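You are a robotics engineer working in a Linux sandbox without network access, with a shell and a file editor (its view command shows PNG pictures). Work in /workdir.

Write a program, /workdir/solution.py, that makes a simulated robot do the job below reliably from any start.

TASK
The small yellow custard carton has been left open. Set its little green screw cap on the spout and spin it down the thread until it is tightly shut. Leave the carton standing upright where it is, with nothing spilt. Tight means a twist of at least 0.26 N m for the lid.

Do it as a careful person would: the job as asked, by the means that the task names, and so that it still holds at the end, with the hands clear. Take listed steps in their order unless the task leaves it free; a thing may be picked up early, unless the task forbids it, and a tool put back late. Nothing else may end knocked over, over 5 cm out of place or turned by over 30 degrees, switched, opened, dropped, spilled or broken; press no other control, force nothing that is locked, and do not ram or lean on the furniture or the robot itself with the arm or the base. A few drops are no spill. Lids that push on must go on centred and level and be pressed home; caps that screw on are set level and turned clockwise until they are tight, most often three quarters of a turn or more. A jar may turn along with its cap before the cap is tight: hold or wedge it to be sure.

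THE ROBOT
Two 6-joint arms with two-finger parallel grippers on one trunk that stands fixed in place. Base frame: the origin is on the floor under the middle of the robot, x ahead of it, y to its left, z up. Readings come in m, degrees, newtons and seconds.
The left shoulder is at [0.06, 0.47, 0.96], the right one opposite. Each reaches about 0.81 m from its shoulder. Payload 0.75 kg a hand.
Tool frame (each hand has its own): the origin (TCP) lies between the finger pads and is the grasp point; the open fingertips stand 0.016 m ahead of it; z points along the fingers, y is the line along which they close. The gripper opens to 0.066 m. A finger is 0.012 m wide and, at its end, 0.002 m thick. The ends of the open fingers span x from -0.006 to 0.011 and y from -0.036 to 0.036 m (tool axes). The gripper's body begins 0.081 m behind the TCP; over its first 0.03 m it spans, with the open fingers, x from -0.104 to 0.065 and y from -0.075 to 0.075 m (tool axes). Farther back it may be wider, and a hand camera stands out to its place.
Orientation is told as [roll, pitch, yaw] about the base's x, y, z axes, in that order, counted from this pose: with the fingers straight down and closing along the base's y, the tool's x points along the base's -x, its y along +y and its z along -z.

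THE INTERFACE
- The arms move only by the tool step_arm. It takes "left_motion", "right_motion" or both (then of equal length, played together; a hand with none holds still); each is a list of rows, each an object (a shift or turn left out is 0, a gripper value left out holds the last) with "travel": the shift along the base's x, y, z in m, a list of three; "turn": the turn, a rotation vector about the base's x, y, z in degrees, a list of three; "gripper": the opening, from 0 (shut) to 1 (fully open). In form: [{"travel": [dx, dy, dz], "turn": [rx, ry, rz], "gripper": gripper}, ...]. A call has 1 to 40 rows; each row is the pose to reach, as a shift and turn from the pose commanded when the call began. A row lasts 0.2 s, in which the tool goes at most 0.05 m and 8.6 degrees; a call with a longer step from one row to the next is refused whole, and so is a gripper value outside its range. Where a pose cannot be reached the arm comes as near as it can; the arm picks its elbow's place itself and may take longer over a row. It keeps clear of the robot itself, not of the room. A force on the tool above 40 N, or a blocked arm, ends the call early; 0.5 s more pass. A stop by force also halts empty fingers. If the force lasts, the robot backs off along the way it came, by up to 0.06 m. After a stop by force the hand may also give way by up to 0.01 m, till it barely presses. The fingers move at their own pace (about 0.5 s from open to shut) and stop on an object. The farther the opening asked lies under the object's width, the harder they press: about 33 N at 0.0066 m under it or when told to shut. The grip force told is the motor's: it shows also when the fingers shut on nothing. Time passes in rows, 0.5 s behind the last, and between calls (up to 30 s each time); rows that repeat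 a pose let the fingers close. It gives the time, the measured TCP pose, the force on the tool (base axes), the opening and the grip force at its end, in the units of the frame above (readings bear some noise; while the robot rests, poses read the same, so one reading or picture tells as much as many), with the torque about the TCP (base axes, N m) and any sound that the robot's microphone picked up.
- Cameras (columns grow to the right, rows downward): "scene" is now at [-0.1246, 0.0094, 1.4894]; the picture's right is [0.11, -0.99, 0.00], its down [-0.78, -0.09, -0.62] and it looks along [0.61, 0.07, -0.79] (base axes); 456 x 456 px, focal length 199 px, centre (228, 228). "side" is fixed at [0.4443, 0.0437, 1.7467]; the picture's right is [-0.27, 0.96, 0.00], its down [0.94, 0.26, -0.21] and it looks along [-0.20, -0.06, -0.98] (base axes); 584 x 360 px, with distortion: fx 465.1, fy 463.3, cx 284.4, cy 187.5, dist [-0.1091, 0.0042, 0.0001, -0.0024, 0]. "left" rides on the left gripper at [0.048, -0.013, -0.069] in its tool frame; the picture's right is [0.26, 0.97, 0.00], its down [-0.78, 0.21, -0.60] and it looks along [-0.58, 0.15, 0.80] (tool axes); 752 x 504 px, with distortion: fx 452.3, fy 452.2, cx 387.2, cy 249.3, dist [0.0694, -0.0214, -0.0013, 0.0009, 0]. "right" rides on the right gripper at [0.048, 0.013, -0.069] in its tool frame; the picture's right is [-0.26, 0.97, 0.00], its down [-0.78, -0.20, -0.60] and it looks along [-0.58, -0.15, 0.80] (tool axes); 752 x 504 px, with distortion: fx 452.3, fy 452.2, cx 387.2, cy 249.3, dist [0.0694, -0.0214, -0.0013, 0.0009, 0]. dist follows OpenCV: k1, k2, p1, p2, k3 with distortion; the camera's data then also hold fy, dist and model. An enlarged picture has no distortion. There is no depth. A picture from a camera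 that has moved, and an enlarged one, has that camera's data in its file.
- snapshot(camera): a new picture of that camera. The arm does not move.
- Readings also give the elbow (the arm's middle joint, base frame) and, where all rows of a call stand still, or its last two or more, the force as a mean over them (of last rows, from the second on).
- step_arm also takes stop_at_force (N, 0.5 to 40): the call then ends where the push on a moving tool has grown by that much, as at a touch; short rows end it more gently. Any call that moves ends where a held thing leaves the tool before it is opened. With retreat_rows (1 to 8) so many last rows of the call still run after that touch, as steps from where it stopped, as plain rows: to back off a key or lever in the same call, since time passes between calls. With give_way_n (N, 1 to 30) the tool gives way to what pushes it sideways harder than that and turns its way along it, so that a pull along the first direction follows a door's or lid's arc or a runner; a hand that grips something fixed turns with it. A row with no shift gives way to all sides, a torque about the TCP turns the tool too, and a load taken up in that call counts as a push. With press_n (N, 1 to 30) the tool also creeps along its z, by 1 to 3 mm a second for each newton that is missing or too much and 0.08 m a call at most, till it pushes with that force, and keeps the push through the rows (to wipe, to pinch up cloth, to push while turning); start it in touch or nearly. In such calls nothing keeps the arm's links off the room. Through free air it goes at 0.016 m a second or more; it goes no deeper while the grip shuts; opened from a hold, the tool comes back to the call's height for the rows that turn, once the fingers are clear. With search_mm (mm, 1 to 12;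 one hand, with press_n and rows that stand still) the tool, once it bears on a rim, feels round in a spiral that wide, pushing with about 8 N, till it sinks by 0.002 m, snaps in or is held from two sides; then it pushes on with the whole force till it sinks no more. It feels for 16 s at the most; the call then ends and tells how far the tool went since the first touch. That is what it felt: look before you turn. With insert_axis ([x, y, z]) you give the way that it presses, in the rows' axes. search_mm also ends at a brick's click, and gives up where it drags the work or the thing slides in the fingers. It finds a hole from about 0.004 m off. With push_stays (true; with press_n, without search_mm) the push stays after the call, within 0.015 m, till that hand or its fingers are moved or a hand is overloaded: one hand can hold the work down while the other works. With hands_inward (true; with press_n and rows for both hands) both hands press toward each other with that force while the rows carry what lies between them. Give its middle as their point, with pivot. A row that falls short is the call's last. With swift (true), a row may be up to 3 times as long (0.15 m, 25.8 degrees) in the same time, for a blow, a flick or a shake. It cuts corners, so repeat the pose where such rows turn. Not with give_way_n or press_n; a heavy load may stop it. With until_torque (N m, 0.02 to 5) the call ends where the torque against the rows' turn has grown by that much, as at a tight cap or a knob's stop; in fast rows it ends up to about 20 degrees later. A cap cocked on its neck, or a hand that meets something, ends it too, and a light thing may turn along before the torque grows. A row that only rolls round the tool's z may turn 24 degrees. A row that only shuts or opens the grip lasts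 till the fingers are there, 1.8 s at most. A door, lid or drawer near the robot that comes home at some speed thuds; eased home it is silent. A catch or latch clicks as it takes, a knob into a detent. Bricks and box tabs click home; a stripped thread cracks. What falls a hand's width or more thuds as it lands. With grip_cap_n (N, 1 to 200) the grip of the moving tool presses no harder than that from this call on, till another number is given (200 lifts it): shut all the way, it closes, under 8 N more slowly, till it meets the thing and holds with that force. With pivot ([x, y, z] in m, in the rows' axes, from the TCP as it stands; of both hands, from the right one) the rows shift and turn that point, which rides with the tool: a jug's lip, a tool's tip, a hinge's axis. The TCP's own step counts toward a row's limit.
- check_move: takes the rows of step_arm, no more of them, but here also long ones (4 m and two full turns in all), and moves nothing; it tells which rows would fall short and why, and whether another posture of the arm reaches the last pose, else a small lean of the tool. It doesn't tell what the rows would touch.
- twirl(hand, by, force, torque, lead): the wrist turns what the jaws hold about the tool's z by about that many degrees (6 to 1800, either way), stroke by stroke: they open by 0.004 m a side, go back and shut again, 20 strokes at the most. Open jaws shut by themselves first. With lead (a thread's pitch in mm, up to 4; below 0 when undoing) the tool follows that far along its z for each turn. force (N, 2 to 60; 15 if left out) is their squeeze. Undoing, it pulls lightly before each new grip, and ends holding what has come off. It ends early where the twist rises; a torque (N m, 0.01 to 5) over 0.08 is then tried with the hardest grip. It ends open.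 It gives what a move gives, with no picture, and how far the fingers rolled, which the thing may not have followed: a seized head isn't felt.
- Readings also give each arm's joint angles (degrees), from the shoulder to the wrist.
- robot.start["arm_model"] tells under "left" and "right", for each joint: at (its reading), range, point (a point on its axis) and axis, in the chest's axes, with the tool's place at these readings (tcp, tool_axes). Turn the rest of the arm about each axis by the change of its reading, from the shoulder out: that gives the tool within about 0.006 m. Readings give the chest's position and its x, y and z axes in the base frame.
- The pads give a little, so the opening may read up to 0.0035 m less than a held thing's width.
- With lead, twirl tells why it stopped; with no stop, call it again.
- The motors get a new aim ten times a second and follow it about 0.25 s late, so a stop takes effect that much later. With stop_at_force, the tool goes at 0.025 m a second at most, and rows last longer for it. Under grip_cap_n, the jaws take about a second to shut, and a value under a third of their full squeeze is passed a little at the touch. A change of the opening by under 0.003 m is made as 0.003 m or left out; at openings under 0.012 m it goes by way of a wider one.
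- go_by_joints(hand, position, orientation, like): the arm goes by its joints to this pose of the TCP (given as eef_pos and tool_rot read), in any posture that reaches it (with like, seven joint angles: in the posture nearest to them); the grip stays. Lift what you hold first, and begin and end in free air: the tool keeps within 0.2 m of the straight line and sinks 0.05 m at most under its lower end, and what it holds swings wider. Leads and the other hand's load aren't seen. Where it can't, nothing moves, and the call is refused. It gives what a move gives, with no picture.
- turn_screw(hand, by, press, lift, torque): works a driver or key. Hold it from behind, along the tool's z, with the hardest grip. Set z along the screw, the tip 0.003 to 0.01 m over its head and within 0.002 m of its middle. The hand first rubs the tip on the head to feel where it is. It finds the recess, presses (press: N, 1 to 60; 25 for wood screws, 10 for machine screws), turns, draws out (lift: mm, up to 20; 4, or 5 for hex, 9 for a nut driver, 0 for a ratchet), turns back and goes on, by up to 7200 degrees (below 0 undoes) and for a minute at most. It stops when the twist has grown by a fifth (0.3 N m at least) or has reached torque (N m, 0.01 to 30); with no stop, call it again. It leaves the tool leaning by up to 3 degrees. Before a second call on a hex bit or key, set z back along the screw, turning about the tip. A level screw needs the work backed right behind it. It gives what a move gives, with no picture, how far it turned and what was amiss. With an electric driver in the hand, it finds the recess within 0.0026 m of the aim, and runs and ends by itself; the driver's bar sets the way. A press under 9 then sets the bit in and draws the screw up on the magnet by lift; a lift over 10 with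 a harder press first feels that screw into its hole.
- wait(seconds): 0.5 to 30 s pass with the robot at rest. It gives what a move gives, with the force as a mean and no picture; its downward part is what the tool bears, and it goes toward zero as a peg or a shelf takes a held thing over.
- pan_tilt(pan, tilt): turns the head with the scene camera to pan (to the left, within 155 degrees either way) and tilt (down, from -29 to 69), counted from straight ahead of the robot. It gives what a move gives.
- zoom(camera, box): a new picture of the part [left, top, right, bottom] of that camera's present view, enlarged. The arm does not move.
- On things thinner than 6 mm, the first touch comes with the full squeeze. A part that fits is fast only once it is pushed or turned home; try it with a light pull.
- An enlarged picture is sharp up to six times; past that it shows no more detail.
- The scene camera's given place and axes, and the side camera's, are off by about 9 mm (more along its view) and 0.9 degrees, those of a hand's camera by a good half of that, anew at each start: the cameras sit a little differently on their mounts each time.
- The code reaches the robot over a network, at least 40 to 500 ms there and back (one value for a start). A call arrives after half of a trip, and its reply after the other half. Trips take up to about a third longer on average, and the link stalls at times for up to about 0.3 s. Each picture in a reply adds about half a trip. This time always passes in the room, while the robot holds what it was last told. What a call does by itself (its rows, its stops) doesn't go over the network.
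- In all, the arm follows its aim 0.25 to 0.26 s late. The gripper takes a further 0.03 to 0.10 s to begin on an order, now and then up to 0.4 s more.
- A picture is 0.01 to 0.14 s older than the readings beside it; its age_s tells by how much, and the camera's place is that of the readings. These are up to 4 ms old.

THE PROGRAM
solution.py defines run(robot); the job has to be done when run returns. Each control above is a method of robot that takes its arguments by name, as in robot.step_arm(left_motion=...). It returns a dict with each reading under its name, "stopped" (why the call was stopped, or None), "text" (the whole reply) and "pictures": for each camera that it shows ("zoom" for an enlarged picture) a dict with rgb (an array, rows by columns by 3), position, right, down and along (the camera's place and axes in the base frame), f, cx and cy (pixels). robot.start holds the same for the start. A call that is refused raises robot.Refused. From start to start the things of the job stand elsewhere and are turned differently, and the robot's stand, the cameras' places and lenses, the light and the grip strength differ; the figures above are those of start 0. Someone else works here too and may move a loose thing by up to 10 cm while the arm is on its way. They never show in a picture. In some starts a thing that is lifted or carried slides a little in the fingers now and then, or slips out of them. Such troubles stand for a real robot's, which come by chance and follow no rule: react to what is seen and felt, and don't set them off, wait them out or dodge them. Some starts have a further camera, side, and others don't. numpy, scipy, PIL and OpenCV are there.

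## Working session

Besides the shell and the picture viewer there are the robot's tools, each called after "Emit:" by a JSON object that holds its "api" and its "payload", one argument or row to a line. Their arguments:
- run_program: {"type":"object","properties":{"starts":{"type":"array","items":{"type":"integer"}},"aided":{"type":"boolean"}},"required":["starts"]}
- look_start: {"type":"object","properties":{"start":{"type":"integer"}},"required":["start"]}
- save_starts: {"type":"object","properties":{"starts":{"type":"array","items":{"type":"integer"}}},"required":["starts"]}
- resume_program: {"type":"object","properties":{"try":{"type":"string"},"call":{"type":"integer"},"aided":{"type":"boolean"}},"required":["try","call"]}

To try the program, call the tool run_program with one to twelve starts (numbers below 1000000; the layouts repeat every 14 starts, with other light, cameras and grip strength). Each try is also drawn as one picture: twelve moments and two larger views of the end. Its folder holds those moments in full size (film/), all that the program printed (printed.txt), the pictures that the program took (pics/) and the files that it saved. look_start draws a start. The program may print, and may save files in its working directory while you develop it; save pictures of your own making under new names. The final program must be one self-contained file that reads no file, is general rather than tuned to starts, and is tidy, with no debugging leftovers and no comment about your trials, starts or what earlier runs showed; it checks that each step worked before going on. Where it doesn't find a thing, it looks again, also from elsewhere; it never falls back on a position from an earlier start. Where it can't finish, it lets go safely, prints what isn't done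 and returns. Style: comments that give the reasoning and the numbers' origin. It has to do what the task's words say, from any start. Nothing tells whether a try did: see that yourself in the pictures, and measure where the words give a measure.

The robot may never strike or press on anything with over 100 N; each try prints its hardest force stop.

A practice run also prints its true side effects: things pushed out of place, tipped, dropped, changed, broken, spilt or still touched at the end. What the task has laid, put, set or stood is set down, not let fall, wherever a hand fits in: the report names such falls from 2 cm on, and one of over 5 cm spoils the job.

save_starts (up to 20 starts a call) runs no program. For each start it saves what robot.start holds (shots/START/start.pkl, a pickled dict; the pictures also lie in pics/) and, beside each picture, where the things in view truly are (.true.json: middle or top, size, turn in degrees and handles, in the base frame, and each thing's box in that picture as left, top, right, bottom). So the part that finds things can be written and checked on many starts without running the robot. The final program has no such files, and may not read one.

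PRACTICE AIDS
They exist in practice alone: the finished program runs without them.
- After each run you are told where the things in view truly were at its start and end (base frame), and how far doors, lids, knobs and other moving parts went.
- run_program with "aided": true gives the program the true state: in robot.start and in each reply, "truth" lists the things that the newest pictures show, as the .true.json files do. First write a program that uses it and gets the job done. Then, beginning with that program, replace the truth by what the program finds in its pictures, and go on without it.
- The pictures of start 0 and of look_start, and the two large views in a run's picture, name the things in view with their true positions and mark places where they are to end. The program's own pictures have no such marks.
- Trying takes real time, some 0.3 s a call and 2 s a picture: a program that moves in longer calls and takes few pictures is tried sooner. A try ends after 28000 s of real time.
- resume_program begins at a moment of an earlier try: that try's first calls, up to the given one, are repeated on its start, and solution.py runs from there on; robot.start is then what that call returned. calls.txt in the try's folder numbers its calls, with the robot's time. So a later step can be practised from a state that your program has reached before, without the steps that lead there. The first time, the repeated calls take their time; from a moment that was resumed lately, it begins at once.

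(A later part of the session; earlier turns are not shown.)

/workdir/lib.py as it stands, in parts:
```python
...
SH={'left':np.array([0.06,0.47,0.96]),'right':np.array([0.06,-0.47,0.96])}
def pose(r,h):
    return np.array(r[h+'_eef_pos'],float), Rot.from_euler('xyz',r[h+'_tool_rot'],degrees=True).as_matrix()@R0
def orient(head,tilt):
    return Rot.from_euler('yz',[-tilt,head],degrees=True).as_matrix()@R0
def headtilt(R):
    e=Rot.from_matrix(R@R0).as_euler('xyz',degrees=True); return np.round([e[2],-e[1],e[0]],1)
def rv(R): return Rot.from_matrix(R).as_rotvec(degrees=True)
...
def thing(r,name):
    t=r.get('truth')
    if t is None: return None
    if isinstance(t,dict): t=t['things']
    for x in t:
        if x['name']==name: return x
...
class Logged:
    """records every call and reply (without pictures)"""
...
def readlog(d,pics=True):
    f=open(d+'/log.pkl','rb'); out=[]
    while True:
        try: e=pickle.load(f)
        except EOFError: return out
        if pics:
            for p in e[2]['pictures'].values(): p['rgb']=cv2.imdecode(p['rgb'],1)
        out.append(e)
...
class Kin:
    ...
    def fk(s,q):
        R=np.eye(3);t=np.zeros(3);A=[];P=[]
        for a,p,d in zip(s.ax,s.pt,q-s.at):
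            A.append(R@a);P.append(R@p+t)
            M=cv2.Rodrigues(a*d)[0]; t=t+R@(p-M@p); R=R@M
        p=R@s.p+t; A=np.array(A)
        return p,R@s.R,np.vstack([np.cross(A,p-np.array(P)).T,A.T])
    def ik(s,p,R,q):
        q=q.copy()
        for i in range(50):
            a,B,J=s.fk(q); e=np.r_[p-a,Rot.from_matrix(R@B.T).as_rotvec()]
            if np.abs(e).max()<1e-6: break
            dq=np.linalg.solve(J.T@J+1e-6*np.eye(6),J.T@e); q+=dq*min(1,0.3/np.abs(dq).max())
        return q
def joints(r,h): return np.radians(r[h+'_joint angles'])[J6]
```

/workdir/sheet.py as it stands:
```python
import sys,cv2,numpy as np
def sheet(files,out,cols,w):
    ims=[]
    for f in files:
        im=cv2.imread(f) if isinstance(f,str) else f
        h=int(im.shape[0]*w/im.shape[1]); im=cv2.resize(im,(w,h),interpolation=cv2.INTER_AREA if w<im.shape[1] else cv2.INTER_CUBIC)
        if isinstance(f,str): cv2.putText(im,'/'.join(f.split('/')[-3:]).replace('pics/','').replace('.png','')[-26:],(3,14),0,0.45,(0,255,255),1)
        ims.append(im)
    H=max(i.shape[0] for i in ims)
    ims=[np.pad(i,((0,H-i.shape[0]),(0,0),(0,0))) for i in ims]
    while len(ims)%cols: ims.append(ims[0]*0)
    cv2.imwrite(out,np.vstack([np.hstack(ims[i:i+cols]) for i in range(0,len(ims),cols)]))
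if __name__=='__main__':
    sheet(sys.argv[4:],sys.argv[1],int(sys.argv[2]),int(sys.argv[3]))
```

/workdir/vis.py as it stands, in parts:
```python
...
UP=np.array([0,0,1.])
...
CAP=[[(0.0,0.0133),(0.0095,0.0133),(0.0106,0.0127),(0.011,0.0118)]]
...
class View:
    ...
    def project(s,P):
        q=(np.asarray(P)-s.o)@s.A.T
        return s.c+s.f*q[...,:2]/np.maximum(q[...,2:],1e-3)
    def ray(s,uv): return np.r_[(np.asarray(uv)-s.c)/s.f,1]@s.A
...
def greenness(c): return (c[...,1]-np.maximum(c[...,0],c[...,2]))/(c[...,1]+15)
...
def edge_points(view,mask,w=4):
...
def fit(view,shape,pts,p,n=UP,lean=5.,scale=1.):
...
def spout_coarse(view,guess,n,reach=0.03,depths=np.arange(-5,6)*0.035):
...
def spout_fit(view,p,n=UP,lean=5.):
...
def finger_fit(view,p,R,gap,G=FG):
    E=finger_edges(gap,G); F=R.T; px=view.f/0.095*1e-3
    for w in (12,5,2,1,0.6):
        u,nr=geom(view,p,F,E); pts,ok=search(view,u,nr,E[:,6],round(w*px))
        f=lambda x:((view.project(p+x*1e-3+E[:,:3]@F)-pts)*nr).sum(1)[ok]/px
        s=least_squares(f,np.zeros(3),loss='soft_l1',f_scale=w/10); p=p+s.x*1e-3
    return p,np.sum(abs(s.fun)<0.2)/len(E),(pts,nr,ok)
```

```bash
cd /workdir; sed -i "s/^FG=.*/FG=np.array([5.0,-0.33,0.082,0.204,0.42,1.45,0,0])/" vis.py; cat >> vis.py <<'E'
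def cap_fit(view,guess,n=UP,lean=6.):
    m=cv2.morphologyEx((greenness(view.rgb)>0.12).astype(np.uint8),cv2.MORPH_OPEN,np.ones((3,3)))
    k,lab,st,ce=cv2.connectedComponentsWithStats(m)
    if k<2: return None
    u=view.project(guess+0.005*n); px=view.f/((guess-view.o)@view.A[2])*1e-3
    i=1+np.argmax(st[1:,4]*np.exp(-((ce[1:]-u)**2).sum(1)/(30*px)**2))
    mask=cv2.morphologyEx((lab==i).astype(np.uint8),cv2.MORPH_CLOSE,np.ones((7,7)))
    pts,ins,out=edge_points(view,mask)
    keep=(out.mean(1)>ins.mean(1)*1.15)|(out[:,0]>1.35*out[:,2]+4)
    p=view.o+view.ray(ce[i])*((guess-view.o)@view.A[2])-0.005*n
    p,nn,res=fit(view,CAP,pts[keep],p,n,lean,scale=0.12*px)
    return p,nn,np.sum(abs(res)<0.2*px)/len(pts),pts[keep]
E
cat > proto.py <<'E'
from lib import *
from vis import *
np.set_printoptions(precision=1,suppress=True,linewidth=190)
PLAY=np.radians([0.15,1.12,0.42,0.17,0.31,0.25])
def turn(v): return Rot.from_rotvec(v,degrees=True).as_matrix()
def between(a,b):
    c=np.cross(a,b); return Rot.from_rotvec(c/max(np.linalg.norm(c),1e-9)*np.arctan2(np.linalg.norm(c),a@b)).as_matrix()
class Arm:
    def __init__(s,robot,h):
        s.robot,s.h=robot,h; s.K=Kin(robot.start,h); s.e=np.zeros(6); s.take(robot.start); s.off=np.zeros(3)
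    def take(s,r):
        s.r=r; s.p,s.R=pose(r,s.h); s.q=s.K.ik(s.p,s.R,joints(r,s.h)); s.gap=r[s.h+'_finger_gap']
    def follow(s,path,grip=None,hold=1,comp=True,**k):
        q0=q=s.q; e=s.e.copy(); p0,Ra,_=s.K.fk(q+e); rows=[]; ref=q.copy()
        for p,R in path:
            q=s.K.ik(p,R,q); d=q-ref; mv=np.abs(d)>np.radians(0.04)
            if comp: e=np.where(mv,np.sign(d)*PLAY,e)
            ref=np.where(mv,q,ref)
            a,B,_=s.K.fk(ref+e); row={'travel':(a-p0).tolist(),'turn':rv(B@Ra.T).tolist()}
            if grip is not None: row['gripper']=grip
            rows.append(row)
        r=s.robot.step_arm(**{s.h+'_motion':rows+rows[-1:]*hold},**k); s.take(r); s.e=e
        return r
    def go(s,p,R=None,v=0.025,a=5,**k):
        R=s.R if R is None else R; w=rv(R@s.R.T); d=p-s.p
        n=int(max(1,np.ceil(np.linalg.norm(d)/v),np.ceil(np.linalg.norm(w)/a)))
        s.follow([(s.p+d*i/n,turn(w*i/n)@s.R) for i in range(1,n+1)],**k); s.err=(s.p-p)*1e3
    def exact(s,p,R=None,tol=0.7,**k):
        R=s.R if R is None else R
        for i in range(4):
            s.go(p,R,**k); print('   err',s.err,rv(s.R@R.T))
            if np.linalg.norm(s.err)<tol: break
    def raw(s,rows,**k):
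        r=s.robot.step_arm(**{s.h+'_motion':rows},**k); s.take(r); return r
    def grip(s,g,**k): return s.raw([{'gripper':g}]*2,**k)
    def look(s,box=None):
        box=box or ([215,0,615,268] if s.h=='left' else [200,0,600,268])
        r=s.robot.zoom(camera=s.h,box=box); s.last=r; v=View(r['pictures']['zoom']); v.o=v.o-s.R@s.off; return v
    def calib(s):
        v=View(s.robot.snapshot(camera=s.h)['pictures'][s.h]); q,sc,_=finger_fit(v,s.p+s.R@[.003,0,0],s.R,s.gap); s.off=(q-s.p)@s.R-[.003,0,0]; print('calib',s.off*1e3,sc)
    def show(s,tag):
        r=s.r;h=s.h
        print(tag,'t',r['clock'],s.p*1e3,headtilt(s.R),'F',r[h+'_wrist_force'],'T',r[h+'_wrist_torque'],'gap',s.gap,r[h+'_gripper_force'],'stop',r['stopped'],[l for l in r['text'].split('\n') if not l.startswith(('left','right','chest','head','clock'))])
    def truth(s,r=None):
        r=r or s.last
        print('      truth',[(x['centre'],x['yaw'],x['tilt']) if x else None for x in (thing(r,'lid'),thing(r,'custard carton'))])
def grasp_pose(base,n,head,tilt,clear=0.0015):
    B=between(UP,n); R=B@orient(head,tilt); fw=B@[np.cos(np.radians(head)),np.sin(np.radians(head)),0]
    return base-0.0045*fw+clear*n-R@[0.008,0,0.016],R
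def radial(h,c): return np.degrees(np.arctan2(*(c-SH[h])[[1,0]]))
def pick(A,c,head,tilt):
    n=UP; p,R=grasp_pose(c,n,head,tilt)
    A.go(np.r_[(p-R[:,2]*0.04)[:2],1.06],R); A.go(p-R[:,2]*0.03+[0,0,.015],R,grip=0.75); A.calib()
    for back in (0.02,0.0):
        c,n,sc,_=cap_fit(A.look(),c); print('cap',c*1e3,np.degrees(n[:2]),sc)
        p,R=grasp_pose(c,n,head,tilt); A.exact(p+n*back*.6,R,v=0.008)
    c,n,sc,_=cap_fit(A.look(),c); print('cap',c*1e3,np.degrees(n[:2]),sc,'left over',(grasp_pose(c,n,head,tilt)[0]-A.p)*1e3); A.show('pre')
    A.grip(0); A.show('shut')
    c,n,sc,_=cap_fit(A.look(),c); print('cap',c*1e3,np.degrees(n[:2]),sc,'in tool',(c-A.p)@A.R*1e3,n@A.R*57.3); A.truth()
    hc,hn=(c-A.p)@A.R,n@A.R
    A.go(np.r_[A.p[:2],1.07]); A.show('up')
    c,n,sc,_=cap_fit(A.look(),A.p+A.R@hc,A.R@hn); hc,hn=(c-A.p)@A.R,n@A.R; print('held',hc*1e3,hn*57.3,sc); A.truth()
    return hc,hn
def place(A,sp,hc,hn,head,tilt):
    R=orient(head,tilt); A.go(sp+[0,0,0.04]-R@hc,R); A.exact(sp+[0,0,0.018]-R@hc,R,tol=2)
    sn=UP
    for gap in (0.008,0.003,0.003):
        v=A.look(); sc,sp=spout_coarse(v,sp,sn,reach=0.02); sp,sn,q,_=spout_fit(v,sp,sn)
        c,n,sc2,_=cap_fit(v,A.p+A.R@hc,A.R@hn); hc,hn=(c-A.p)@A.R,n@A.R
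        print('spout',sp*1e3,np.degrees(sn[:2]),'%.2f %.2f'%(sc,q),'cap-sp',(c-sp)*1e3,np.degrees(n-sn)[:2],'%.2f'%sc2); A.truth()
        R=between(n,sn)@A.R; A.exact(sp+gap*sn-R@hc,R,v=0.005,tol=0.5)
    return sp,sn,hc,hn
E
cat > solution.py <<'E'
import sys,os,time
sys.path.insert(0,'/workdir')
from proto import *
def run(robot):
    robot=Logged(robot)
    A=Arm(robot,'left'); B=Arm(robot,'right')
    c=np.array(thing(robot.start,'lid')['centre']); c[2]=0.89
    sp=np.array(thing(robot.start,'custard carton')['centre']); sp[2]=1.023
    B.go(np.array((0.35,-0.3,1.1)),orient(45,30))
    hc,hn=pick(A,c,radial('left',c),30)
    sp,sn,hc,hn=place(A,sp,hc,hn,radial('left',sp)+30,30)
    A.show('above')
    A.raw([{}]*6,press_n=5,insert_axis=(-sn).tolist()); A.show('pressed'); print(A.r['text'])
    v=A.look(); c,n,sc2,_=cap_fit(v,A.p+A.R@hc,A.R@hn); print('cap-sp',(c-sp)*1e3,np.degrees(n-sn)[:2],sc2); A.truth()
    pickle.dump((sp,sn,hc,hn,A.off,A.e),open('/workdir/state.pkl','wb'))
E
```

```text
(no output)
```

Emit:
{"api": "run_program", "payload": {
  "starts": [3],
  "aided": true
}}

```text
start 3: the program ran to its end; ended at 57 s after 38 calls; force stops 0; side effects: passata carton/cap is still touched; picture: runs/005_start3/film.png
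truly, at the start (base frame, m): custard carton middle [0.453, 0.124, 0.956], turned -63.0 degrees; lid middle [0.41, -0.1, 0.895], turned 90.0 degrees; mug middle [0.61, 0.181, 1.294], turned -129.0 degrees; mug middle [0.609, 0.013, 1.294], turned -122.0 degrees; mug middle [0.613, 0.345, 1.294], turned -120.0 degrees; fruit bowl middle [0.55, 0.45, 0.932], turned 90.0 degrees; soup bowl middle [0.664, -0.157, 1.281], turned -89.0 degrees; apple middle [0.66, -0.05, 0.92], turned 140.0 degrees; apple middle [0.66, -0.15, 0.923], turned -170.0 degrees; apple middle [0.66, 0.05, 0.92], turned 90.0 degrees
truly, at the end (base frame, m): custard carton middle [0.453, 0.122, 0.957], turned -63.0 degrees; lid middle [0.451, 0.12, 1.027], turned 139.0 degrees; apple middle [0.66, 0.05, 0.92], turned 90.0 degrees; apple middle [0.66, -0.05, 0.92], turned 140.0 degrees; mug middle [0.61, 0.181, 1.294], turned -129.0 degrees; mug middle [0.609, 0.013, 1.294], turned -122.0 degrees; fruit bowl middle [0.55, 0.45, 0.932], turned 90.0 degrees; soup bowl middle [0.668, -0.358, 1.281], turned -90.0 degrees; apple middle [0.66, -0.15, 0.923], turned -170.0 degrees; apple middle [0.66, -0.25, 0.92], turned -120.0 degrees; mug middle [0.613, 0.345, 1.294], turned -120.0 degrees; soup bowl middle [0.664, -0.157, 1.281], turned -89.0 degrees; mug middle [0.731, 0.178, 1.294], turned -127.0 degrees; dresser top drawer middle [0.482, -0.342, 0.739], slid to 0.0 (shut 0.0, open 0.3); mug middle [0.729, 0.012, 1.294], turned -127.0 degrees; mug middle [0.727, 0.349, 1.294], turned -126.0 degrees
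truly, parts that move: dresser top drawer slides from 0 (shut) to 300 (open) mm: 0 at the start, 0 to 0 on the way, 0 at the end; dresser third drawer slides from 0 (shut) to 300 (open) mm: 0 at the start, 0 to 0 on the way, 0 at the end
16, -0.03] gap 0.026 33.0 stop None []
held [ 5.9 -0.2 21.4] [-28.6   0.3 -49.7] 0.3670212765957447
      truth [([0.407, -0.097, 0.996], 90.0, 0), ([0.453, 0.124, 0.956], -63.0, 0)]
   err [ 0.4  0.9 -0.7] [-0.2  0.1  0.2]
spout [ 461.1  126.9 1014.6] [0.9 1. ] 0.84 0.66 cap-sp [-11.1  -1.7  19.9] [28.4 -0.4] 0.15
      truth [([0.45, 0.122, 1.048], 139.0, 1), ([0.453, 0.124, 0.956], -63.0, 0)]
   err [-0.9  0.5  1.8] [-0.2 -0.4 -0.9]
   err [-0.5  1.8 -0.9] [ 0.8 -0.   0.1]
   err [ 1.1 -0.6 -0.9] [-0.2 -0.   0.1]
   err [-0.2  0.2  0.2] [ 0.2 -0.   0.1]
spout [ 462.2  128.3 1020.2] [1.  0.9] 0.66 0.38 cap-sp [ 4.2 -0.8  8.2] [-30.8   1.8] 0.34
      truth [([0.453, 0.122, 1.035], 136.0, 28), ([0.453, 0.124, 0.956], -63.0, 0)]
   err [-0.5 -0.2 -0.6] [0.1 0.5 0.5]
   err [ 1.4  0.2 -0. ] [ 0.1 -0.3  0.1]
   err [-0.5  1.2 -0.2] [-0.   0.1  0.2]
   err [-0.2 -1.3  0.1] [-0.3 -0.2 -0.4]
spout [ 458.   126.7 1016.1] [6.2 1.6] 0.59 0.21 cap-sp [-1.9  1.1  4.7] [ 22.9 -11.2] 0.12
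      truth [([0.455, 0.123, 1.035], 138.0, 4), ([0.453, 0.124, 0.956], -63.0, 0)]
   err [-0.2 -0.7  2.9] [-0.1 -0.2 -0.1]
   err [-0.5  0.4 -0.4] [-0. -0.  0.]
   err [ 0.   1.3 -2. ] [ 0.4  0.4 -0.2]
   err [ 0.2 -0.1 -0.4] [ 0.1 -0.2  0.5]
above t 53.9 [ 444.9  131.1 1042.7] [-3.5 53.5 -8.8] F [-8.3, 15.1, -2.2] T [-0.26, 0.07, -0.25] gap 0.026 32.5 stop None []
pressed t 56.0 [ 445.7  129.2 1038.5] [-2.7 54.4 -9.6] F [1.1, -2.1, 7.7] T [0.24, 0.07, 0.39] gap 0.026 33.1 stop None []
clock: 56.0
left_eef_pos: [0.4457, 0.1292, 1.0385]
left_tool_rot: [-9.6, -54.4, -2.7]
left_wrist_force: [1.1, -2.1, 7.7]
left_mean force: [-1.4, 2.79, 5.25]
left_wrist_torque: [0.24, 0.07, 0.39]
left_finger_gap: 0.026
left_gripper_force: 33.1
left_joint angles: [52.9, 6.5, 0.0, 102.6, -56.8, 37.5, 81.8]
left_elbow: [0.1161, 0.3961, 1.2509]
right_eef_pos: [0.3459, -0.3055, 1.1084]
right_tool_rot: [1.1, -30.6, 45.0]
right_wrist_force: [1.6, 0.1, 0.8]
right_mean force: [2.17, 0.99, 0.3]
right_wrist_torque: [0.01, -0.03, -0.02]
right_finger_gap: 0.066
right_gripper_force: 0.1
right_joint angles: [22.6, -23.4, 0.0, 109.2, 13.3, 66.5, -25.1]
right_elbow: [0.0001, -0.4951, 1.2587]
left joints allow a turn about the tool's z of: [250.0, -90.0]
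chest position: [-0.0002, 0.0, 0.96]
chest axes: [[1.0, 0.0, 0.0], [0.0, 1.0, 0.0], [0.0, 0.0, 1.0]]
head pan, tilt: [-3.1, 48.6]
cap-sp [ 6.6 -3.6  1.3] [-24.5   9.7] 0.2530487804878049
      truth [([0.451, 0.12, 1.027], 139.0, 24), ([0.453, 0.122, 0.957], -63.0, 2)]
```

```bash
cd /workdir; head -22 runs/005_start3/printed.txt | cut -c1-200;  python3 sheet.py v/a.png 3 480 $(ls runs/005_start3/pics/*zoom.png | sed -n '3,8p')
```

```text
calib [0.  0.1 1.4] 1.0
cap [410.8 -97.  886.9] [ 2.  -1.7] 0.7185314685314685
   err [-2.3  2.2 -3.3] [ 0.2 -0.2 -0.1]
   err [-0.2 -1.3 -0.1] [ 0.2 -0.2 -0.1]
   err [ 1.3 -0.9 -0.4] [-0.3  0.4  0.2]
   err [-0.8 -0.2 -4.7] [ 0.4 -0.1 -0.1]
cap [412.8 -98.2 886.9] [ 0.4 -1.3] 0.6371681415929203
   err [-0.1  0.6  1.4] [-0.2  0.2  0.3]
   err [ 0.6 -0.9  1.6] [-0.5 -0.5 -0.1]
   err [-1.4  1.4  1.7] [ 0.3  0.3 -0. ]
   err [-0.4 -0.3  2.7] [-0.3 -0.2 -0.3]
cap [413.3 -98.8 886.9] [-0.1 -0.5] 0.6073446327683616 left over [ 0.7 -0.  -2.8]
pre t 22.3 [409.6 -94.2 909.1] [-59.   29.    0.5] F [-13.1, 21.6, -1.1] T [0.05, 0.22, 0.04] gap 0.05 0.0 stop None []
shut t 24.9 [410.9 -95.1 909.2] [-59.3  29.3   1. ] F [-2.7, 4.0, 2.7] T [0.2, 0.0, -0.06] gap 0.026 33.1 stop None []
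cap [ 414.4 -100.1  886.6] [-0.4  0.3] 0.3949367088607595 in tool [ 5.7  0.  22.7] [-27.7   0.7 -50.2]
      truth [([0.411, -0.101, 0.896], 90.0, 0), ([0.453, 0.124, 0.956], -63.0, 0)]
up t 27.7 [ 406.8  -91.9 1008.9] [-59.   29.3   0.6] F [-6.7, 13.4, -2.5] T [-0.33, -0.16, -0.03] gap 0.026 33.0 stop None []
held [ 5.9 -0.2 21.4] [-28.6   0.3 -49.7] 0.3670212765957447
      truth [([0.407, -0.097, 0.996], 90.0, 0), ([0.453, 0.124, 0.956], -63.0, 0)]
   err [ 0.4  0.9 -0.7] [-0.2  0.1  0.2]
spout [ 461.1  126.9 1014.6] [0.9 1. ] 0.84 0.66 cap-sp [-11.1  -1.7  19.9] [28.4 -0.4] 0.15
      truth [([0.45, 0.122, 1.048], 139.0, 1), ([0.453, 0.124, 0.956], -63.0, 0)]
```

View /workdir/v/a.png

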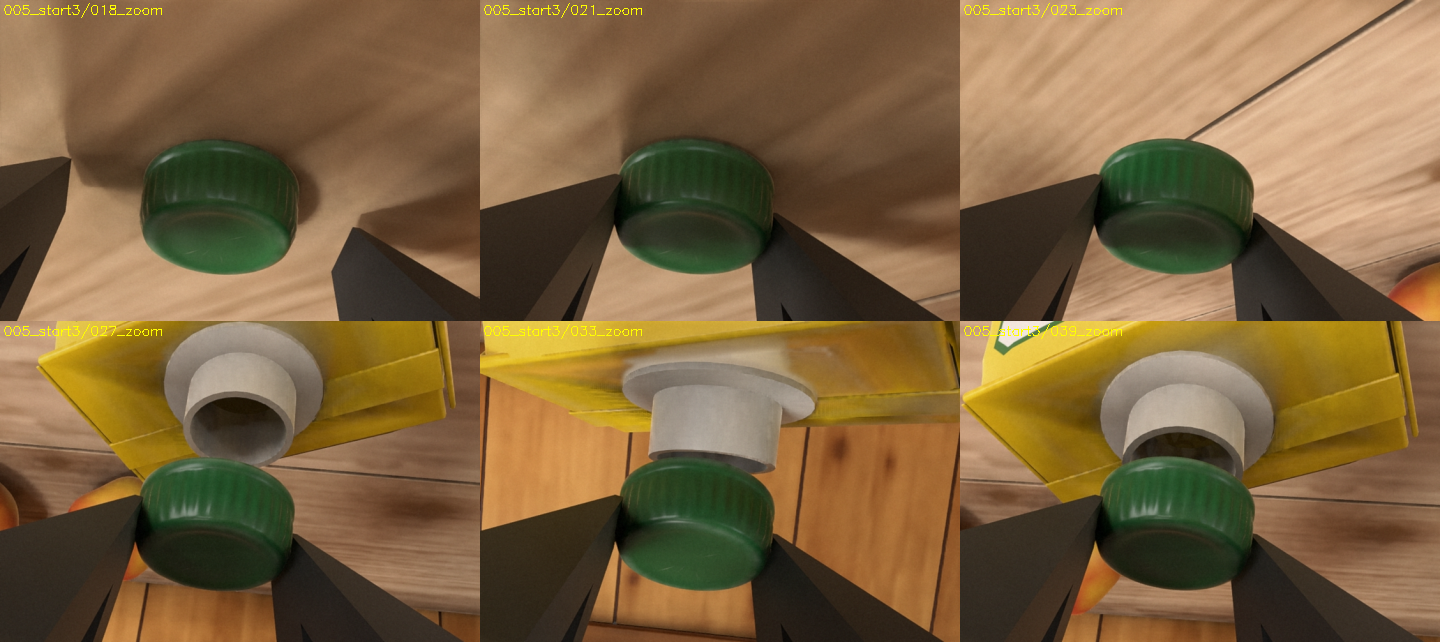

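```bash
cd /workdir; cat > an5.py <<'E'
from lib import *
import sys
np.set_printoptions(precision=2,suppress=True,linewidth=190,floatmode='fixed',sign=' ')
d=sys.argv[1];h=sys.argv[2]
L=readlog(d,False); K=Kin(L[0][2],h)
cp,cR=pose(L[0][2],h); qc=joints(L[0][2],h); qm=qc.copy()
for n,k,r in L[1:]:
    if n!='step_arm' or h+'_motion' not in k: continue
    row=k[h+'_motion'][-1]; cp=cp+row.get('travel',0); cR=Rot.from_rotvec(row.get('turn',[0,0,0]),degrees=True).as_matrix()@cR
    q=K.ik(*pose(r,h),joints(r,h)); q0=qc; qc=K.ik(cp,cR,q)
    print(np.degrees(qc-q0)[[0,1,2,4]],np.degrees(q-qm)[[0,1,2,4]],'lag',np.degrees(qc-q)[[0,1,2,4]],r[h+'_joint angles'][1],r[h+'_joint angles'][3],r[h+'_wrist_force']); qm=q
E
python3 an5.py runs/005_start3 left | head -28;
```

```text
[  9.08  40.87 -43.92 -26.59] [  8.65  39.11 -40.16 -27.71] lag [ 0.43  1.76 -3.76  1.11] 43.1 31.5 [-16.1, 27.7, -10.6]
[  0.28  -1.18  21.44 -21.92] [  0.13   0.28  17.55 -20.34] lag [ 0.58  0.29  0.12 -0.47] 43.3 49.2 [4.1, -5.4, 6.9]
[-0.68  7.54 -9.41  4.77] [-0.23  6.67 -6.34  2.87] lag [ 0.13  1.16 -2.95  1.43] 50.0 42.8 [-19.3, 29.2, -3.9]
[-0.13  1.20 -2.88  1.62] [ 0.01  1.49 -3.45  1.96] lag [-0.01  0.86 -2.38  1.10] 51.4 39.5 [-19.0, 30.6, -4.6]
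[-0.14 -2.55  1.46 -0.99] [-0.32  0.05 -0.01 -0.15] lag [ 0.17 -1.74 -0.92  0.25] 51.4 39.5 [11.5, -19.0, -1.0]
[ 0.47 -0.52  0.90 -0.34] [ 0.31 -0.26  1.22 -0.66] lag [ 0.33 -2.00 -1.23  0.56] 51.2 40.7 [16.6, -25.7, -0.6]
[ 0.18 -1.10  3.98 -4.34] [ 0.11 -1.20  3.90 -4.20] lag [ 0.40 -1.90 -1.15  0.42] 50.0 44.6 [19.4, -31.9, 1.0]
[ 0.05  2.30 -0.70 -0.19] [ 0.09 -0.04  0.24 -0.80] lag [ 0.36  0.45 -2.09  1.04] 50.0 44.9 [-2.4, 4.7, 0.2]
[ 0.00  0.30 -0.49  1.44] [-0.02 -0.03 -0.28  1.32] lag [ 0.38  0.78 -2.29  1.15] 50.0 44.5 [-11.2, 19.8, -1.4]
[-0.00  0.34 -0.18 -1.14] [ 0.01 -0.06  0.14 -0.79] lag [ 0.37  1.17 -2.62  0.80] 50.0 44.5 [-13.1, 21.6, -1.1]
[ 0.00  0.00 -0.00  0.00] [ 0.06  0.19 -0.27 -0.22] lag [ 0.31  0.99 -2.34  1.02] 50.1 44.4 [-2.7, 4.0, 2.7]
[  0.01   6.94 -47.14  38.57] [  0.09   4.51 -28.03  23.52] lag [  0.23   3.41 -21.45  16.06] 54.8 16.0 [-6.7, 13.4, -2.5]
[-10.77 -45.63  66.77 -14.81] [-10.02 -37.52  54.29  -9.22] lag [-0.52 -4.70 -8.97 10.48] 17.1 70.7 [15.2, -17.7, 5.5]
[-0.13 -2.47  4.70 -4.68] [-0.27 -2.09  4.27 -4.02] lag [-0.38 -5.08 -8.54  9.81] 15.0 74.9 [14.5, -17.2, 7.0]
[  8.72  -9.91  30.44 -25.67] [  8.07  -6.79  26.58 -21.42] lag [ 0.27 -8.20 -4.67  5.57] 8.2 101.5 [10.8, -14.6, 0.8]
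[ 0.14  2.57 -0.94  1.61] [ 0.18  0.64 -0.64  1.49] lag [ 0.23 -6.28 -4.97  5.69] 8.9 100.8 [-8.2, 14.8, -1.1]
[-0.35  0.06 -0.24 -1.00] [-0.13  0.30 -0.35 -0.53] lag [-0.00 -6.51 -4.87  5.22] 9.1 100.5 [-10.8, 12.8, -0.5]
[ 0.39 -2.13  0.31  0.87] [ 0.15 -0.22  0.07  0.38] lag [ 0.24 -8.42 -4.62  5.71] 9.0 100.5 [11.3, -15.1, 0.1]
[ -9.94  13.96 -32.06  27.18] [ -9.36   8.85 -28.18  22.89] lag [-0.34 -3.31 -8.50  9.99] 17.8 72.3 [-14.9, 14.8, -9.3]
[-0.02 -2.10  0.56 -1.09] [-0.04 -0.24  0.48 -0.89] lag [-0.33 -5.17 -8.43  9.79] 17.5 72.9 [14.9, -15.9, 5.6]
[ 0.01 -0.09  0.02  0.84] [-0.04 -0.26  0.30  0.20] lag [-0.28 -5.00 -8.71 10.44] 17.3 73.2 [11.4, -11.3, 1.1]
[ 0.39  1.88 -0.16 -1.09] [ 0.13  0.03  0.02 -0.59] lag [-0.02 -3.15 -8.89  9.95] 17.3 73.1 [-13.3, 13.4, -6.6]
[  5.49 -16.44  32.17 -32.82] [  5.38 -11.69  28.54 -30.13] lag [ 0.09 -7.90 -5.26  7.26] 5.6 101.7 [11.9, -14.2, 2.0]
[-0.41  1.75  1.17 -0.38] [-0.07  0.05  0.47 -0.23] lag [-0.25 -6.20 -4.56  7.12] 5.7 102.1 [1.0, -3.5, 7.2]
[-0.00  0.30 -1.24  0.70] [-0.23  0.08 -0.06 -0.03] lag [-0.02 -5.99 -5.74  7.85] 5.8 102.1 [-7.3, 8.7, -1.7]
[ 0.55  0.06 -0.21  0.02] [ 0.42  0.22 -0.24  0.56] lag [ 0.11 -6.15 -5.70  7.31] 6.0 101.8 [-8.3, 15.1, -2.2]
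[-0.00 -0.00  0.00 -0.00] [ 0.25  0.48  0.77 -0.84] lag [-0.14 -6.63 -6.48  8.14] 6.5 102.6 [1.1, -2.1, 7.7]
```

```bash
cd /workdir; cat > an6.py <<'E'
from lib import *
import sys
np.set_printoptions(precision=2,suppress=True,linewidth=190,floatmode='fixed',sign=' ')
for d in sys.argv[1:]:
  L=readlog(d,False); h='left'; K=Kin(L[0][2],h); qm=joints(L[0][2],h); rows=[]
  for n,k,r in L[1:]:
    if n!='step_arm' or h+'_motion' not in k: continue
    q=joints(r,h); p,R,J=K.fk(q); F=np.array(r[h+'_wrist_force']);T=np.array(r[h+'_wrist_torque'])
    w=p-0.2*R[:,2]
    rows.append(np.r_[np.degrees(q-qm),J[:3].T@F,J[:3].T@F+J[3:].T@np.cross(w-p,F),J[3:].T@T,np.hypot(*(w-SH[h])[:2])]); qm=q
  A=np.array(rows); print(d)
  for j in range(6):
    for s in (1,-1):
        m=A[:,j]*s>1.0
        print(j,s,m.sum(),'F at tcp %.2f(%.2f) F at wrist %.2f(%.2f) T %.2f(%.2f)'%tuple(x for o in (6,12,18) for x in (A[m,o+j].mean(),A[m,o+j].std())))
E
python3 an6.py runs/003_start0 runs/003_start4
```

```text
runs/003_start0
0 1 20 F at tcp -0.84(1.03) F at wrist -0.47(0.28) T 0.10(0.11)
0 -1 26 F at tcp 0.87(0.73) F at wrist 0.44(0.24) T -0.07(0.11)
1 1 21 F at tcp 1.53(1.31) F at wrist -1.78(0.31) T -0.28(0.27)
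1 -1 18 F at tcp -0.31(0.77) F at wrist 3.38(0.36) T 0.33(0.28)
2 1 28 F at tcp -5.03(1.03) F at wrist -1.41(0.49) T 0.33(0.27)
2 -1 30 F at tcp 4.92(1.10) F at wrist 1.83(0.48) T -0.32(0.23)
3 1 37 F at tcp 0.11(0.22) F at wrist 0.00(0.00) T -0.07(0.03)
3 -1 26 F at tcp -0.08(0.27) F at wrist -0.00(0.00) T 0.08(0.02)
4 1 32 F at tcp 2.97(1.59) F at wrist -0.00(0.00) T -0.39(0.10)
4 -1 30 F at tcp -3.40(1.21) F at wrist 0.00(0.00) T 0.39(0.22)
5 1 30 F at tcp 0.00(0.00) F at wrist -0.00(0.00) T 0.01(0.02)
5 -1 37 F at tcp -0.00(0.00) F at wrist 0.00(0.00) T -0.01(0.03)
runs/003_start4
0 1 20 F at tcp -0.83(1.16) F at wrist -0.41(0.24) T 0.11(0.10)
0 -1 25 F at tcp 0.77(0.91) F at wrist 0.31(0.30) T -0.08(0.10)
1 1 22 F at tcp 1.75(1.82) F at wrist -1.92(0.42) T -0.21(0.26)
1 -1 23 F at tcp -0.67(1.03) F at wrist 3.63(0.31) T 0.30(0.26)
2 1 27 F at tcp -5.36(1.81) F at wrist -1.25(0.66) T 0.32(0.24)
2 -1 31 F at tcp 5.50(1.79) F at wrist 1.76(0.73) T -0.32(0.16)
3 1 36 F at tcp 0.04(0.23) F at wrist -0.00(0.00) T -0.10(0.03)
3 -1 26 F at tcp -0.06(0.23) F at wrist -0.00(0.00) T 0.10(0.03)
4 1 35 F at tcp 3.34(2.04) F at wrist -0.00(0.00) T -0.35(0.13)
4 -1 31 F at tcp -3.84(1.75) F at wrist 0.00(0.00) T 0.36(0.21)
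5 1 30 F at tcp 0.00(0.00) F at wrist -0.00(0.00) T 0.00(0.03)
5 -1 36 F at tcp -0.00(0.00) F at wrist 0.00(0.00) T -0.00(0.03)
```

```bash
cd /workdir; cat >> lib.py <<'E'
def efforts(K,r,h,q):
    """motor torque beyond gravity, signed like the joint's motion"""
    p,R,J=K.fk(q); F=np.array(r[h+'_wrist_force']);T=np.array(r[h+'_wrist_torque'])
    return -np.r_[(J[:3].T@F+J[3:].T@np.cross(-0.2*R[:,2],F))[:3],(J[3:].T@T)[3:]]
E
cat > an6.py <<'E'
from lib import *
import sys
np.set_printoptions(precision=2,suppress=True,linewidth=190,floatmode='fixed',sign=' ')
X=[];Y=[];Z=[]
for d in sys.argv[1:]:
  L=readlog(d,False); h='left'; K=Kin(L[0][2],h); cp,cR=pose(L[0][2],h); qm=joints(L[0][2],h); t0=np.zeros(6)
  x=[];y=[]
  for n,k,r in L[1:]:
    if n!='step_arm' or h+'_motion' not in k: continue
    q=K.ik(*pose(r,h),joints(r,h)); t=efforts(K,r,h,q); row=k[h+'_motion'][-1]
    if 'travel' in row:
        c0=qm+t0/np.array([160,130,220,30,60,10]); p,R,_=K.fk(c0); c1=K.ik(p+row['travel'],Rot.from_rotvec(row['turn'],degrees=True).as_matrix()@R,q)
        if np.abs(np.degrees(c1-c0)).max()<7: x.append(np.degrees(c1-c0-(q-qm))); y.append(t-t0)
    p,R,_=K.fk(q); Z.append(np.r_[np.degrees(q-qm),t,np.hypot(*(p-0.2*R[:,2]-SH[h])[:2]),int(d[5:8])*100+int(d[-1])])
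    qm=q;t0=t
  x,y=np.array(x),np.array(y); k=(x*y).sum(0)/(y*y).sum(0); print(d,len(x),'deg per Nm',k,'res deg',(x-y*k).std(0),'sd',x.std(0))
Z=np.array(Z)
for j in (1,2,4):
  for s in (1,-1):
    for run in set(Z[:,13]):
      m=(Z[:,j]*s>0.4)&(Z[:,13]==run); A=np.c_[np.ones(m.sum()),Z[m,12]-.45]; c=np.linalg.lstsq(A,Z[m,6+j],rcond=None)[0]; print(j,s,run,m.sum(),c,'%.2f'%(A@c-Z[m,6+j]).std())
E
python3 an6.py runs/003_start0 runs/003_start4 runs/005_start3
```

```text
runs/003_start0 27 deg per Nm [ 0.19  0.43  0.20  1.33  0.72 -1.01] res deg [ 0.15  0.36  0.51  0.26  0.48  0.39] sd [ 0.19  0.87  0.68  0.29  0.66  0.39]
runs/003_start4 27 deg per Nm [ 0.16  0.49  0.25  1.33  0.68 -0.59] res deg [ 0.15  0.24  0.32  0.27  0.28  0.43] sd [ 0.17  0.87  0.62  0.32  0.48  0.43]
runs/005_start3 17 deg per Nm [ 0.11  0.42  0.27  0.70  0.59  0.83] res deg [ 0.14  0.31  0.49  0.25  0.35  0.25] sd [ 0.16  1.54  0.76  0.27  0.47  0.25]
1 1 304.0 25 [ 1.83  1.84] 0.43
1 1 300.0 24 [ 1.81  2.18] 0.29
1 1 503.0 7 [ 2.28 -0.63] 0.41
1 -1 304.0 24 [-3.31 -5.97] 1.14
1 -1 300.0 25 [-3.12 -3.80] 1.11
1 -1 503.0 5 [-3.53 -5.38] 0.32
2 1 304.0 33 [  1.31 -11.09] 0.79
2 1 300.0 31 [ 1.38 -2.94] 0.47
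2 1 503.0 10 [ 1.78 -6.37] 0.46
2 -1 304.0 35 [-2.08 19.33] 0.56
2 -1 300.0 34 [-1.63  8.59] 0.59
2 -1 503.0 6 [-1.88  9.28] 0.94
4 1 304.0 36 [ 0.40 -2.91] 0.12
4 1 300.0 36 [ 0.34 -2.11] 0.16
4 1 503.0 7 [ 0.37  0.30] 0.06
4 -1 304.0 34 [-0.32 -0.83] 0.23
4 -1 300.0 34 [-0.43 -1.53] 0.21
4 -1 503.0 14 [-0.27  1.06] 0.24
```

```bash
cd /workdir; python3 - <<'E'
import re
s=open('proto.py').read()
a=s.index('class Arm:'); b=s.index('    def go(')
s=s[:a]+'''GIVE=np.radians([0.25,0.45,0.25,1.4,0.7,0])
FRIC=np.array([[0.43,1.85,1.4,0.09,0.37,0],[-0.43,-3.3,-1.8,-0.09,-0.37,0]])
SAG=np.radians([0,-0.3,0,0,0,0])
class Arm:
    def __init__(s,robot,h):
        s.robot,s.h=robot,h; s.K=Kin(robot.start,h); s.take(robot.start); s.off=np.zeros(3); s.dead=0.04; s.mode=0
    def take(s,r):
        s.r=r; s.p,s.R=pose(r,s.h); s.q=s.K.ik(s.p,s.R,joints(r,s.h)); s.gap=r[s.h+'_finger_gap']; s.tau=efforts(s.K,r,s.h,s.q)
    def follow(s,path,grip=None,hold=1,force=None,qs=None,**k):
        q=s.q; e=s.tau*GIVE; p0,Ra,_=s.K.fk(q+e); rows=[]; ref=q.copy()
        for i,(p,R) in enumerate(path):
            q=s.K.ik(p,R,q) if qs is None else qs[i]; d=q-ref; mv=np.abs(d)>np.radians(s.dead)
            if force is None: e=np.where(mv,np.where(d>0,np.maximum(e,FRIC[0]*GIVE),np.minimum(e,FRIC[1]*GIVE)),e)
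            else:
                load=s.K.fk(q)[2][:3].T@force
                if i==0: fr=np.clip(s.tau-load,FRIC[1],FRIC[0])
                fr=np.where(mv,np.where(d>0,FRIC[0],FRIC[1]),fr); e=(fr+load)*GIVE
            ref=np.where(mv,q,ref)
            a,B,_=s.K.fk(ref+e); row={'travel':(a-p0).tolist(),'turn':rv(B@Ra.T).tolist()}
            if grip is not None: row['gripper']=grip
            rows.append(row)
        r=s.robot.step_arm(**{s.h+'_motion':rows+rows[-1:]*hold},**k); s.take(r)
        return r
    def nudge(s,p,**k):
        J=s.K.fk(s.q)[2]; dq=np.r_[np.linalg.solve(J[:3,:3],p-s.p),0,0,0]
        s.follow([(p,s.R)],qs=[s.q+dq],**k); s.err=(s.p-p)*1e3
'''+s[b:]
open('proto.py','w').write(s)
E
cat > solution.py <<'E'
import sys,os,time
sys.path.insert(0,'/workdir')
from proto import *
def run(robot):
    robot=Logged(robot)
    A=Arm(robot,'left'); B=Arm(robot,'right')
    sp=np.array(thing(robot.start,'custard carton')['centre']); sp[2]=1.1
    B.go(np.array((0.35,-0.3,1.1)),orient(45,30))
    rng=np.random.default_rng(0); hd=radial('left',sp)
    for mode in ('go','nudge','go3'):
        E=[]
        for t in range(12):
            R=orient(hd+rng.uniform(-35,35),30); A.go(sp+rng.uniform(-.005,.005,3),R); e=[A.err]
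            p=A.p+rng.uniform(-.003,.003,3); R=A.R
            for i in range(4):
                if mode=='go' or mode=='nudge' and i==0: A.go(p,R)
                elif mode=='nudge': A.nudge(p)
                else: A.go(p,R,hold=4)
                e.append(A.err)
            E.append(e)
        E=np.array(E); print(mode); print(np.sqrt((E**2).mean(0)).T,np.linalg.norm(E,axis=2).max(0))
    R=orient(hd+35,30); A.exact(sp,R)
    for a in (25,15,5,-5,-15,-25,-35,-25,-15,-5,5,15,25,35):
        A.go(sp,orient(hd+a,30),a=3); print(a,A.err,A.tau)
E
```

```text
(no output)
```

Emit:
{"api": "run_program", "payload": {
  "starts": [3],
  "aided": true
}}

```text
start 3: the program ran to its end; ended at 328 s after 199 calls; force stops 0; side effects: none; picture: runs/006_start3/film.png
truly, at the start (base frame, m): custard carton middle [0.453, 0.124, 0.956], turned -63.0 degrees; lid middle [0.41, -0.1, 0.895], turned 90.0 degrees; mug middle [0.61, 0.181, 1.294], turned -129.0 degrees; mug middle [0.609, 0.013, 1.294], turned -122.0 degrees; mug middle [0.613, 0.345, 1.294], turned -120.0 degrees; fruit bowl middle [0.55, 0.45, 0.932], turned 90.0 degrees; soup bowl middle [0.664, -0.157, 1.281], turned -89.0 degrees; apple middle [0.66, -0.05, 0.92], turned 140.0 degrees; apple middle [0.66, -0.15, 0.923], turned -170.0 degrees; apple middle [0.66, 0.05, 0.92], turned 90.0 degrees
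truly, at the end (base frame, m): custard carton middle [0.453, 0.124, 0.956], turned -63.0 degrees; mug middle [0.61, 0.181, 1.294], turned -129.0 degrees; mug middle [0.609, 0.013, 1.294], turned -122.0 degrees; apple middle [0.66, 0.05, 0.92], turned 90.0 degrees; lid middle [0.41, -0.1, 0.895], turned 90.0 degrees; apple middle [0.66, -0.05, 0.92], turned 140.0 degrees; mug middle [0.613, 0.345, 1.294], turned -120.0 degrees; mug middle [0.731, 0.178, 1.294], turned -127.0 degrees; mug middle [0.729, 0.012, 1.294], turned -127.0 degrees; soup bowl middle [0.668, -0.358, 1.281], turned -90.0 degrees; apple middle [0.66, -0.25, 0.92], turned -120.0 degrees; apple middle [0.66, -0.15, 0.923], turned -170.0 degrees; fruit bowl middle [0.55, 0.45, 0.932], turned 90.0 degrees; soup bowl middle [0.664, -0.157, 1.281], turned -89.0 degrees; dresser top drawer middle [0.482, -0.342, 0.739], slid to 0.0 (shut 0.0, open 0.3); mug middle [0.727, 0.349, 1.294], turned -126.0 degrees
truly, parts that move: dresser top drawer slides from 0 (shut) to 300 (open) mm: 0 at the start, 0 to 0 on the way, 0 at the end
go
[[0.8 0.8 0.6 0.7 1. ]
 [1.  0.8 1.1 1.4 0.8]
 [2.2 1.7 1.3 0.9 2.8]] [5.2 3.  3.6 3.2 5.3]
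nudge
[[1.1 0.7 0.7 0.6 0.9]
 [1.  0.6 0.7 0.5 1. ]
 [3.6 1.2 1.7 2.9 1.8]] [7.5 3.2 3.7 8.1 3.7]
go3
[[1.3 0.7 0.6 0.5 0.6]
 [1.  0.6 0.9 0.6 0.9]
 [2.3 2.  2.9 3.  1.9]] [5.9 5.8 6.7 6.1 5.4]
   err [-1.2 -0.7 -0.3] [ 0.7 -0.5 -0.4]
   err [ 0.4 -0.7 -1.4] [-0.1  0.2  0. ]
   err [-0.3  0.2 -1.4] [0.1 0.4 0.1]
   err [-0.1  0.2 -0.5] [ 0.4 -0.   0. ]
25 [-0.7  0.  -0.6] [-0.4 -3.7  1.8  0.1 -0.4 -0.1]
15 [-0.5  0.5 -0.6] [-0.3 -3.5  2.   0.1 -0.4  0. ]
5 [0.2 0.  1.5] [-0.6 -2.9  2.2  0.1 -0.4 -0. ]
-5 [ 0.2  1.8 -0.2] [-0.4  1.4 -2.1  0.1  0.2 -0. ]
-15 [-0.7 -1.4 -2.1] [-0.7  1.7 -2.5  0.2  0.3  0. ]
-25 [ 0.3  0.3 -0.9] [ 0.1  1.8 -2.5  0.1  0.4 -0. ]
-35 [1.1 1.8 0.6] [-0.3  1.6 -2.5  0.1  0.4 -0. ]
-25 [1.  0.3 0. ] [ 0.8 -3.5  1.7 -0.1 -0.4 -0. ]
-15 [ 0.4  0.1 -0.2] [ 0.3 -3.7  1.8 -0.1 -0.4  0. ]
-5 [-1.4 -0.8 -0.8] [ 0.  -3.2  2.  -0.1 -0.4 -0. ]
5 [-0.2 -1.2 -0.6] [ 0.   1.7 -2.2 -0.1  0.2  0. ]
15 [-0.3  0.4  0. ] [ 0.3  1.7 -2.2 -0.1  0.4 -0. ]
25 [-1.  -1.2 -0.9] [ 0.3  1.3 -2.3 -0.1  0.3  0. ]
35 [-0.2 -0.2 -2.3] [ 0.5  1.1 -2.6 -0.1  0.3  0.1]
```

```bash
cd /workdir; cat > an5.py <<'E'
from lib import *
import sys
np.set_printoptions(precision=2,suppress=True,linewidth=190,floatmode='fixed',sign=' ')
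d=sys.argv[1];h=sys.argv[2]
L=readlog(d,False); K=Kin(L[0][2],h); qm=joints(L[0][2],h); t0=np.zeros(6)
GIVE=np.radians([0.25,0.45,0.25,1.4,0.7,0])
for n,k,r in L[1:]:
    if n!='step_arm' or h+'_motion' not in k: continue
    q=K.ik(*pose(r,h),joints(r,h)); t=efforts(K,r,h,q); row=k[h+'_motion'][-1]
    c0=qm+t0*GIVE; p,R,_=K.fk(c0); c1=K.ik(p+row.get('travel',0),Rot.from_rotvec(row.get('turn',[0,0,0]),degrees=True).as_matrix()@R,q)
    s=[0,1,2,4]
    print('dc',np.degrees(c1-c0)[s],'dq',np.degrees(q-qm)[s],'tau',t[s]); qm=q; t0=t
E
python3 an5.py runs/006_start3 left | sed -n '66,105p'
```

```text
dc [ 9.57  5.32 -3.60  6.68] dq [ 9.73  3.64 -3.77  7.38] tau [ 0.33  1.78 -1.73  0.12]
dc [-0.28  0.93 -1.91  1.08] dq [-0.02  0.81 -1.79  0.99] tau [ 0.04  2.19 -2.14  0.38]
dc [-0.20  0.13 -0.18 -0.00] dq [-0.27  0.18 -0.45  0.26] tau [-0.31  1.72 -2.34  0.35]
dc [ 0.27  0.13  0.00 -0.00] dq [ 0.15  0.05 -0.00 -0.11] tau [ 0.07  2.17  0.44 -0.33]
dc [ 0.00 -0.00  0.36 -0.00] dq [ 0.00  0.06  0.16 -0.17] tau [ 0.16  1.66  2.15 -0.41]
dc [-1.74 -3.72  3.50 -5.00] dq [-1.51 -1.42  2.92 -4.61] tau [-0.02 -2.81  1.11 -0.11]
dc [-0.50 -0.41  0.62 -0.64] dq [-0.52 -0.40  0.74 -0.61] tau [-0.37 -3.09  2.09 -0.43]
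dc [ 0.29  2.36 -1.04 -0.00] dq [-0.04  0.04  0.04 -0.37] tau [-0.12  1.99 -0.32 -0.42]
dc [ 0.00 -2.46  0.61 -0.00] dq [ 0.01 -0.10  0.09  0.07] tau [-0.11 -3.91 -1.54  0.35]
dc [-0.00  2.64  0.00 -0.00] dq [ 0.01 -0.05  0.31 -0.42] tau [-0.02  2.62  2.41 -0.40]
dc [-5.10 -6.47  5.88 -6.13] dq [-5.28 -4.00  5.09 -5.57] tau [-0.39 -3.01  2.04 -0.38]
dc [-0.21  2.25  0.46 -0.52] dq [-0.24  0.01  0.79 -0.81] tau [-0.40  1.91  2.41 -0.41]
dc [-0.00 -2.42 -1.15 -0.00] dq [-0.00 -0.09 -0.63  0.11] tau [-0.04 -3.92 -2.72  0.16]
dc [-0.00  2.66  1.47 -0.00] dq [-0.00  0.40  0.52  0.09] tau [-0.05  1.87  1.47  0.11]
dc [ 0.00 -2.63 -0.96 -0.00] dq [-0.03 -0.10 -0.91  0.61] tau [-0.03 -3.93 -2.98  0.34]
dc [ 4.16  3.17 -0.72  2.27] dq [ 4.07  0.88 -0.23  1.70] tau [ 0.07  1.97 -2.33  0.38]
dc [ 0.00  0.84 -1.60  0.74] dq [ 0.08  0.98 -1.64  0.89] tau [-0.30  1.86 -2.32  0.35]
dc [-0.18 -2.40 -0.10 -0.00] dq [-0.02 -0.00 -0.58  0.48] tau [-0.58 -3.96 -2.82  0.38]
dc [-0.13  2.75  1.14 -0.00] dq [-0.18  0.38  1.07 -0.49] tau [-0.18  1.90  1.21  0.13]
dc [ 0.20 -2.81 -1.31 -0.00] dq [-0.05 -0.40 -1.21  0.22] tau [ 0.27 -4.22 -2.99  0.36]
dc [-10.16   5.30  -4.28   6.27] dq [-10.15   3.27  -4.33   6.46] tau [-0.65  1.62 -2.40  0.32]
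dc [ 0.39  0.31  0.00 -0.71] dq [ 0.20  0.49 -0.37 -0.01] tau [ 0.54  1.94 -1.37 -0.33]
dc [-0.33 -2.54  0.86 -0.00] dq [-0.07 -0.19 -0.07 -0.05] tau [-0.34 -3.71  1.08 -0.11]
dc [ 0.00 -0.00  0.37 -0.00] dq [-0.11 -0.21  0.66 -0.26] tau [-0.62 -3.55  1.88 -0.40]
dc [ 0.37  2.51 -1.07 -0.00] dq [ 0.17  0.45 -0.46 -0.06] tau [ 0.15  1.54 -2.48  0.30]
dc [13.01 -1.63  2.27 -2.15] dq [13.59 -1.35  1.96 -1.37] tau [ 0.53  1.92 -2.36  0.37]
dc [-0.32  0.08 -0.47  0.35] dq [-0.02  0.05 -0.21  0.15] tau [ 0.04  1.60 -2.56  0.38]
dc [-0.17 -2.28 -0.08 -0.00] dq [-0.12 -0.06 -0.53  0.15] tau [-0.75 -3.15 -2.54  0.14]
dc [ 0.39  2.31  1.32 -0.00] dq [ 0.16  0.41 -0.06  0.48] tau [ 0.09  1.87  1.80  0.23]
dc [-0.19 -2.44  0.00 -0.00] dq [-0.05 -0.39  0.38 -0.07] tau [ 0.02 -3.39  1.70 -0.39]
dc [-6.03 -3.60  4.14 -6.88] dq [-6.14 -3.81  4.30 -7.06] tau [ 0.12 -3.77  1.73 -0.39]
dc [-0.48 -0.30  0.58 -0.29] dq [-0.50 -0.30  0.58 -0.30] tau [-0.17 -3.47  1.90 -0.42]
dc [ 0.29 -0.00  0.00 -0.00] dq [-0.02 -0.05  0.07 -0.02] tau [ 0.04 -3.48  0.90 -0.03]
dc [ 0.23 -0.00 -0.72 -0.00] dq [ 0.16 -0.04 -0.02  0.15] tau [ 0.06 -3.22 -1.29 -0.34]
dc [ 0.00  2.42 -0.29 -0.00] dq [ 0.09  0.80 -0.91  0.32] tau [ 0.70  1.55 -2.64  0.36]
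dc [-0.64 -2.70  2.88 -1.97] dq [-0.21 -0.75  2.49 -2.14] tau [-0.31 -3.46  1.92 -0.42]
dc [-0.23 -0.49  1.21 -0.73] dq [-0.35 -0.69  1.38 -0.93] tau [-0.68 -3.23  1.84 -0.37]
dc [ 0.00  2.40  0.00 -0.00] dq [-0.05  0.15  0.09 -0.04] tau [-0.28  2.30  1.96 -0.06]
dc [ 0.25 -2.57 -1.02 -0.00] dq [-0.05 -0.11 -0.47  0.05] tau [ 0.03 -3.62 -2.57  0.06]
dc [ 0.00  2.54  1.34 -0.00] dq [ 0.04  0.07  0.67  0.07] tau [ 0.04  1.82  1.90  0.03]
```

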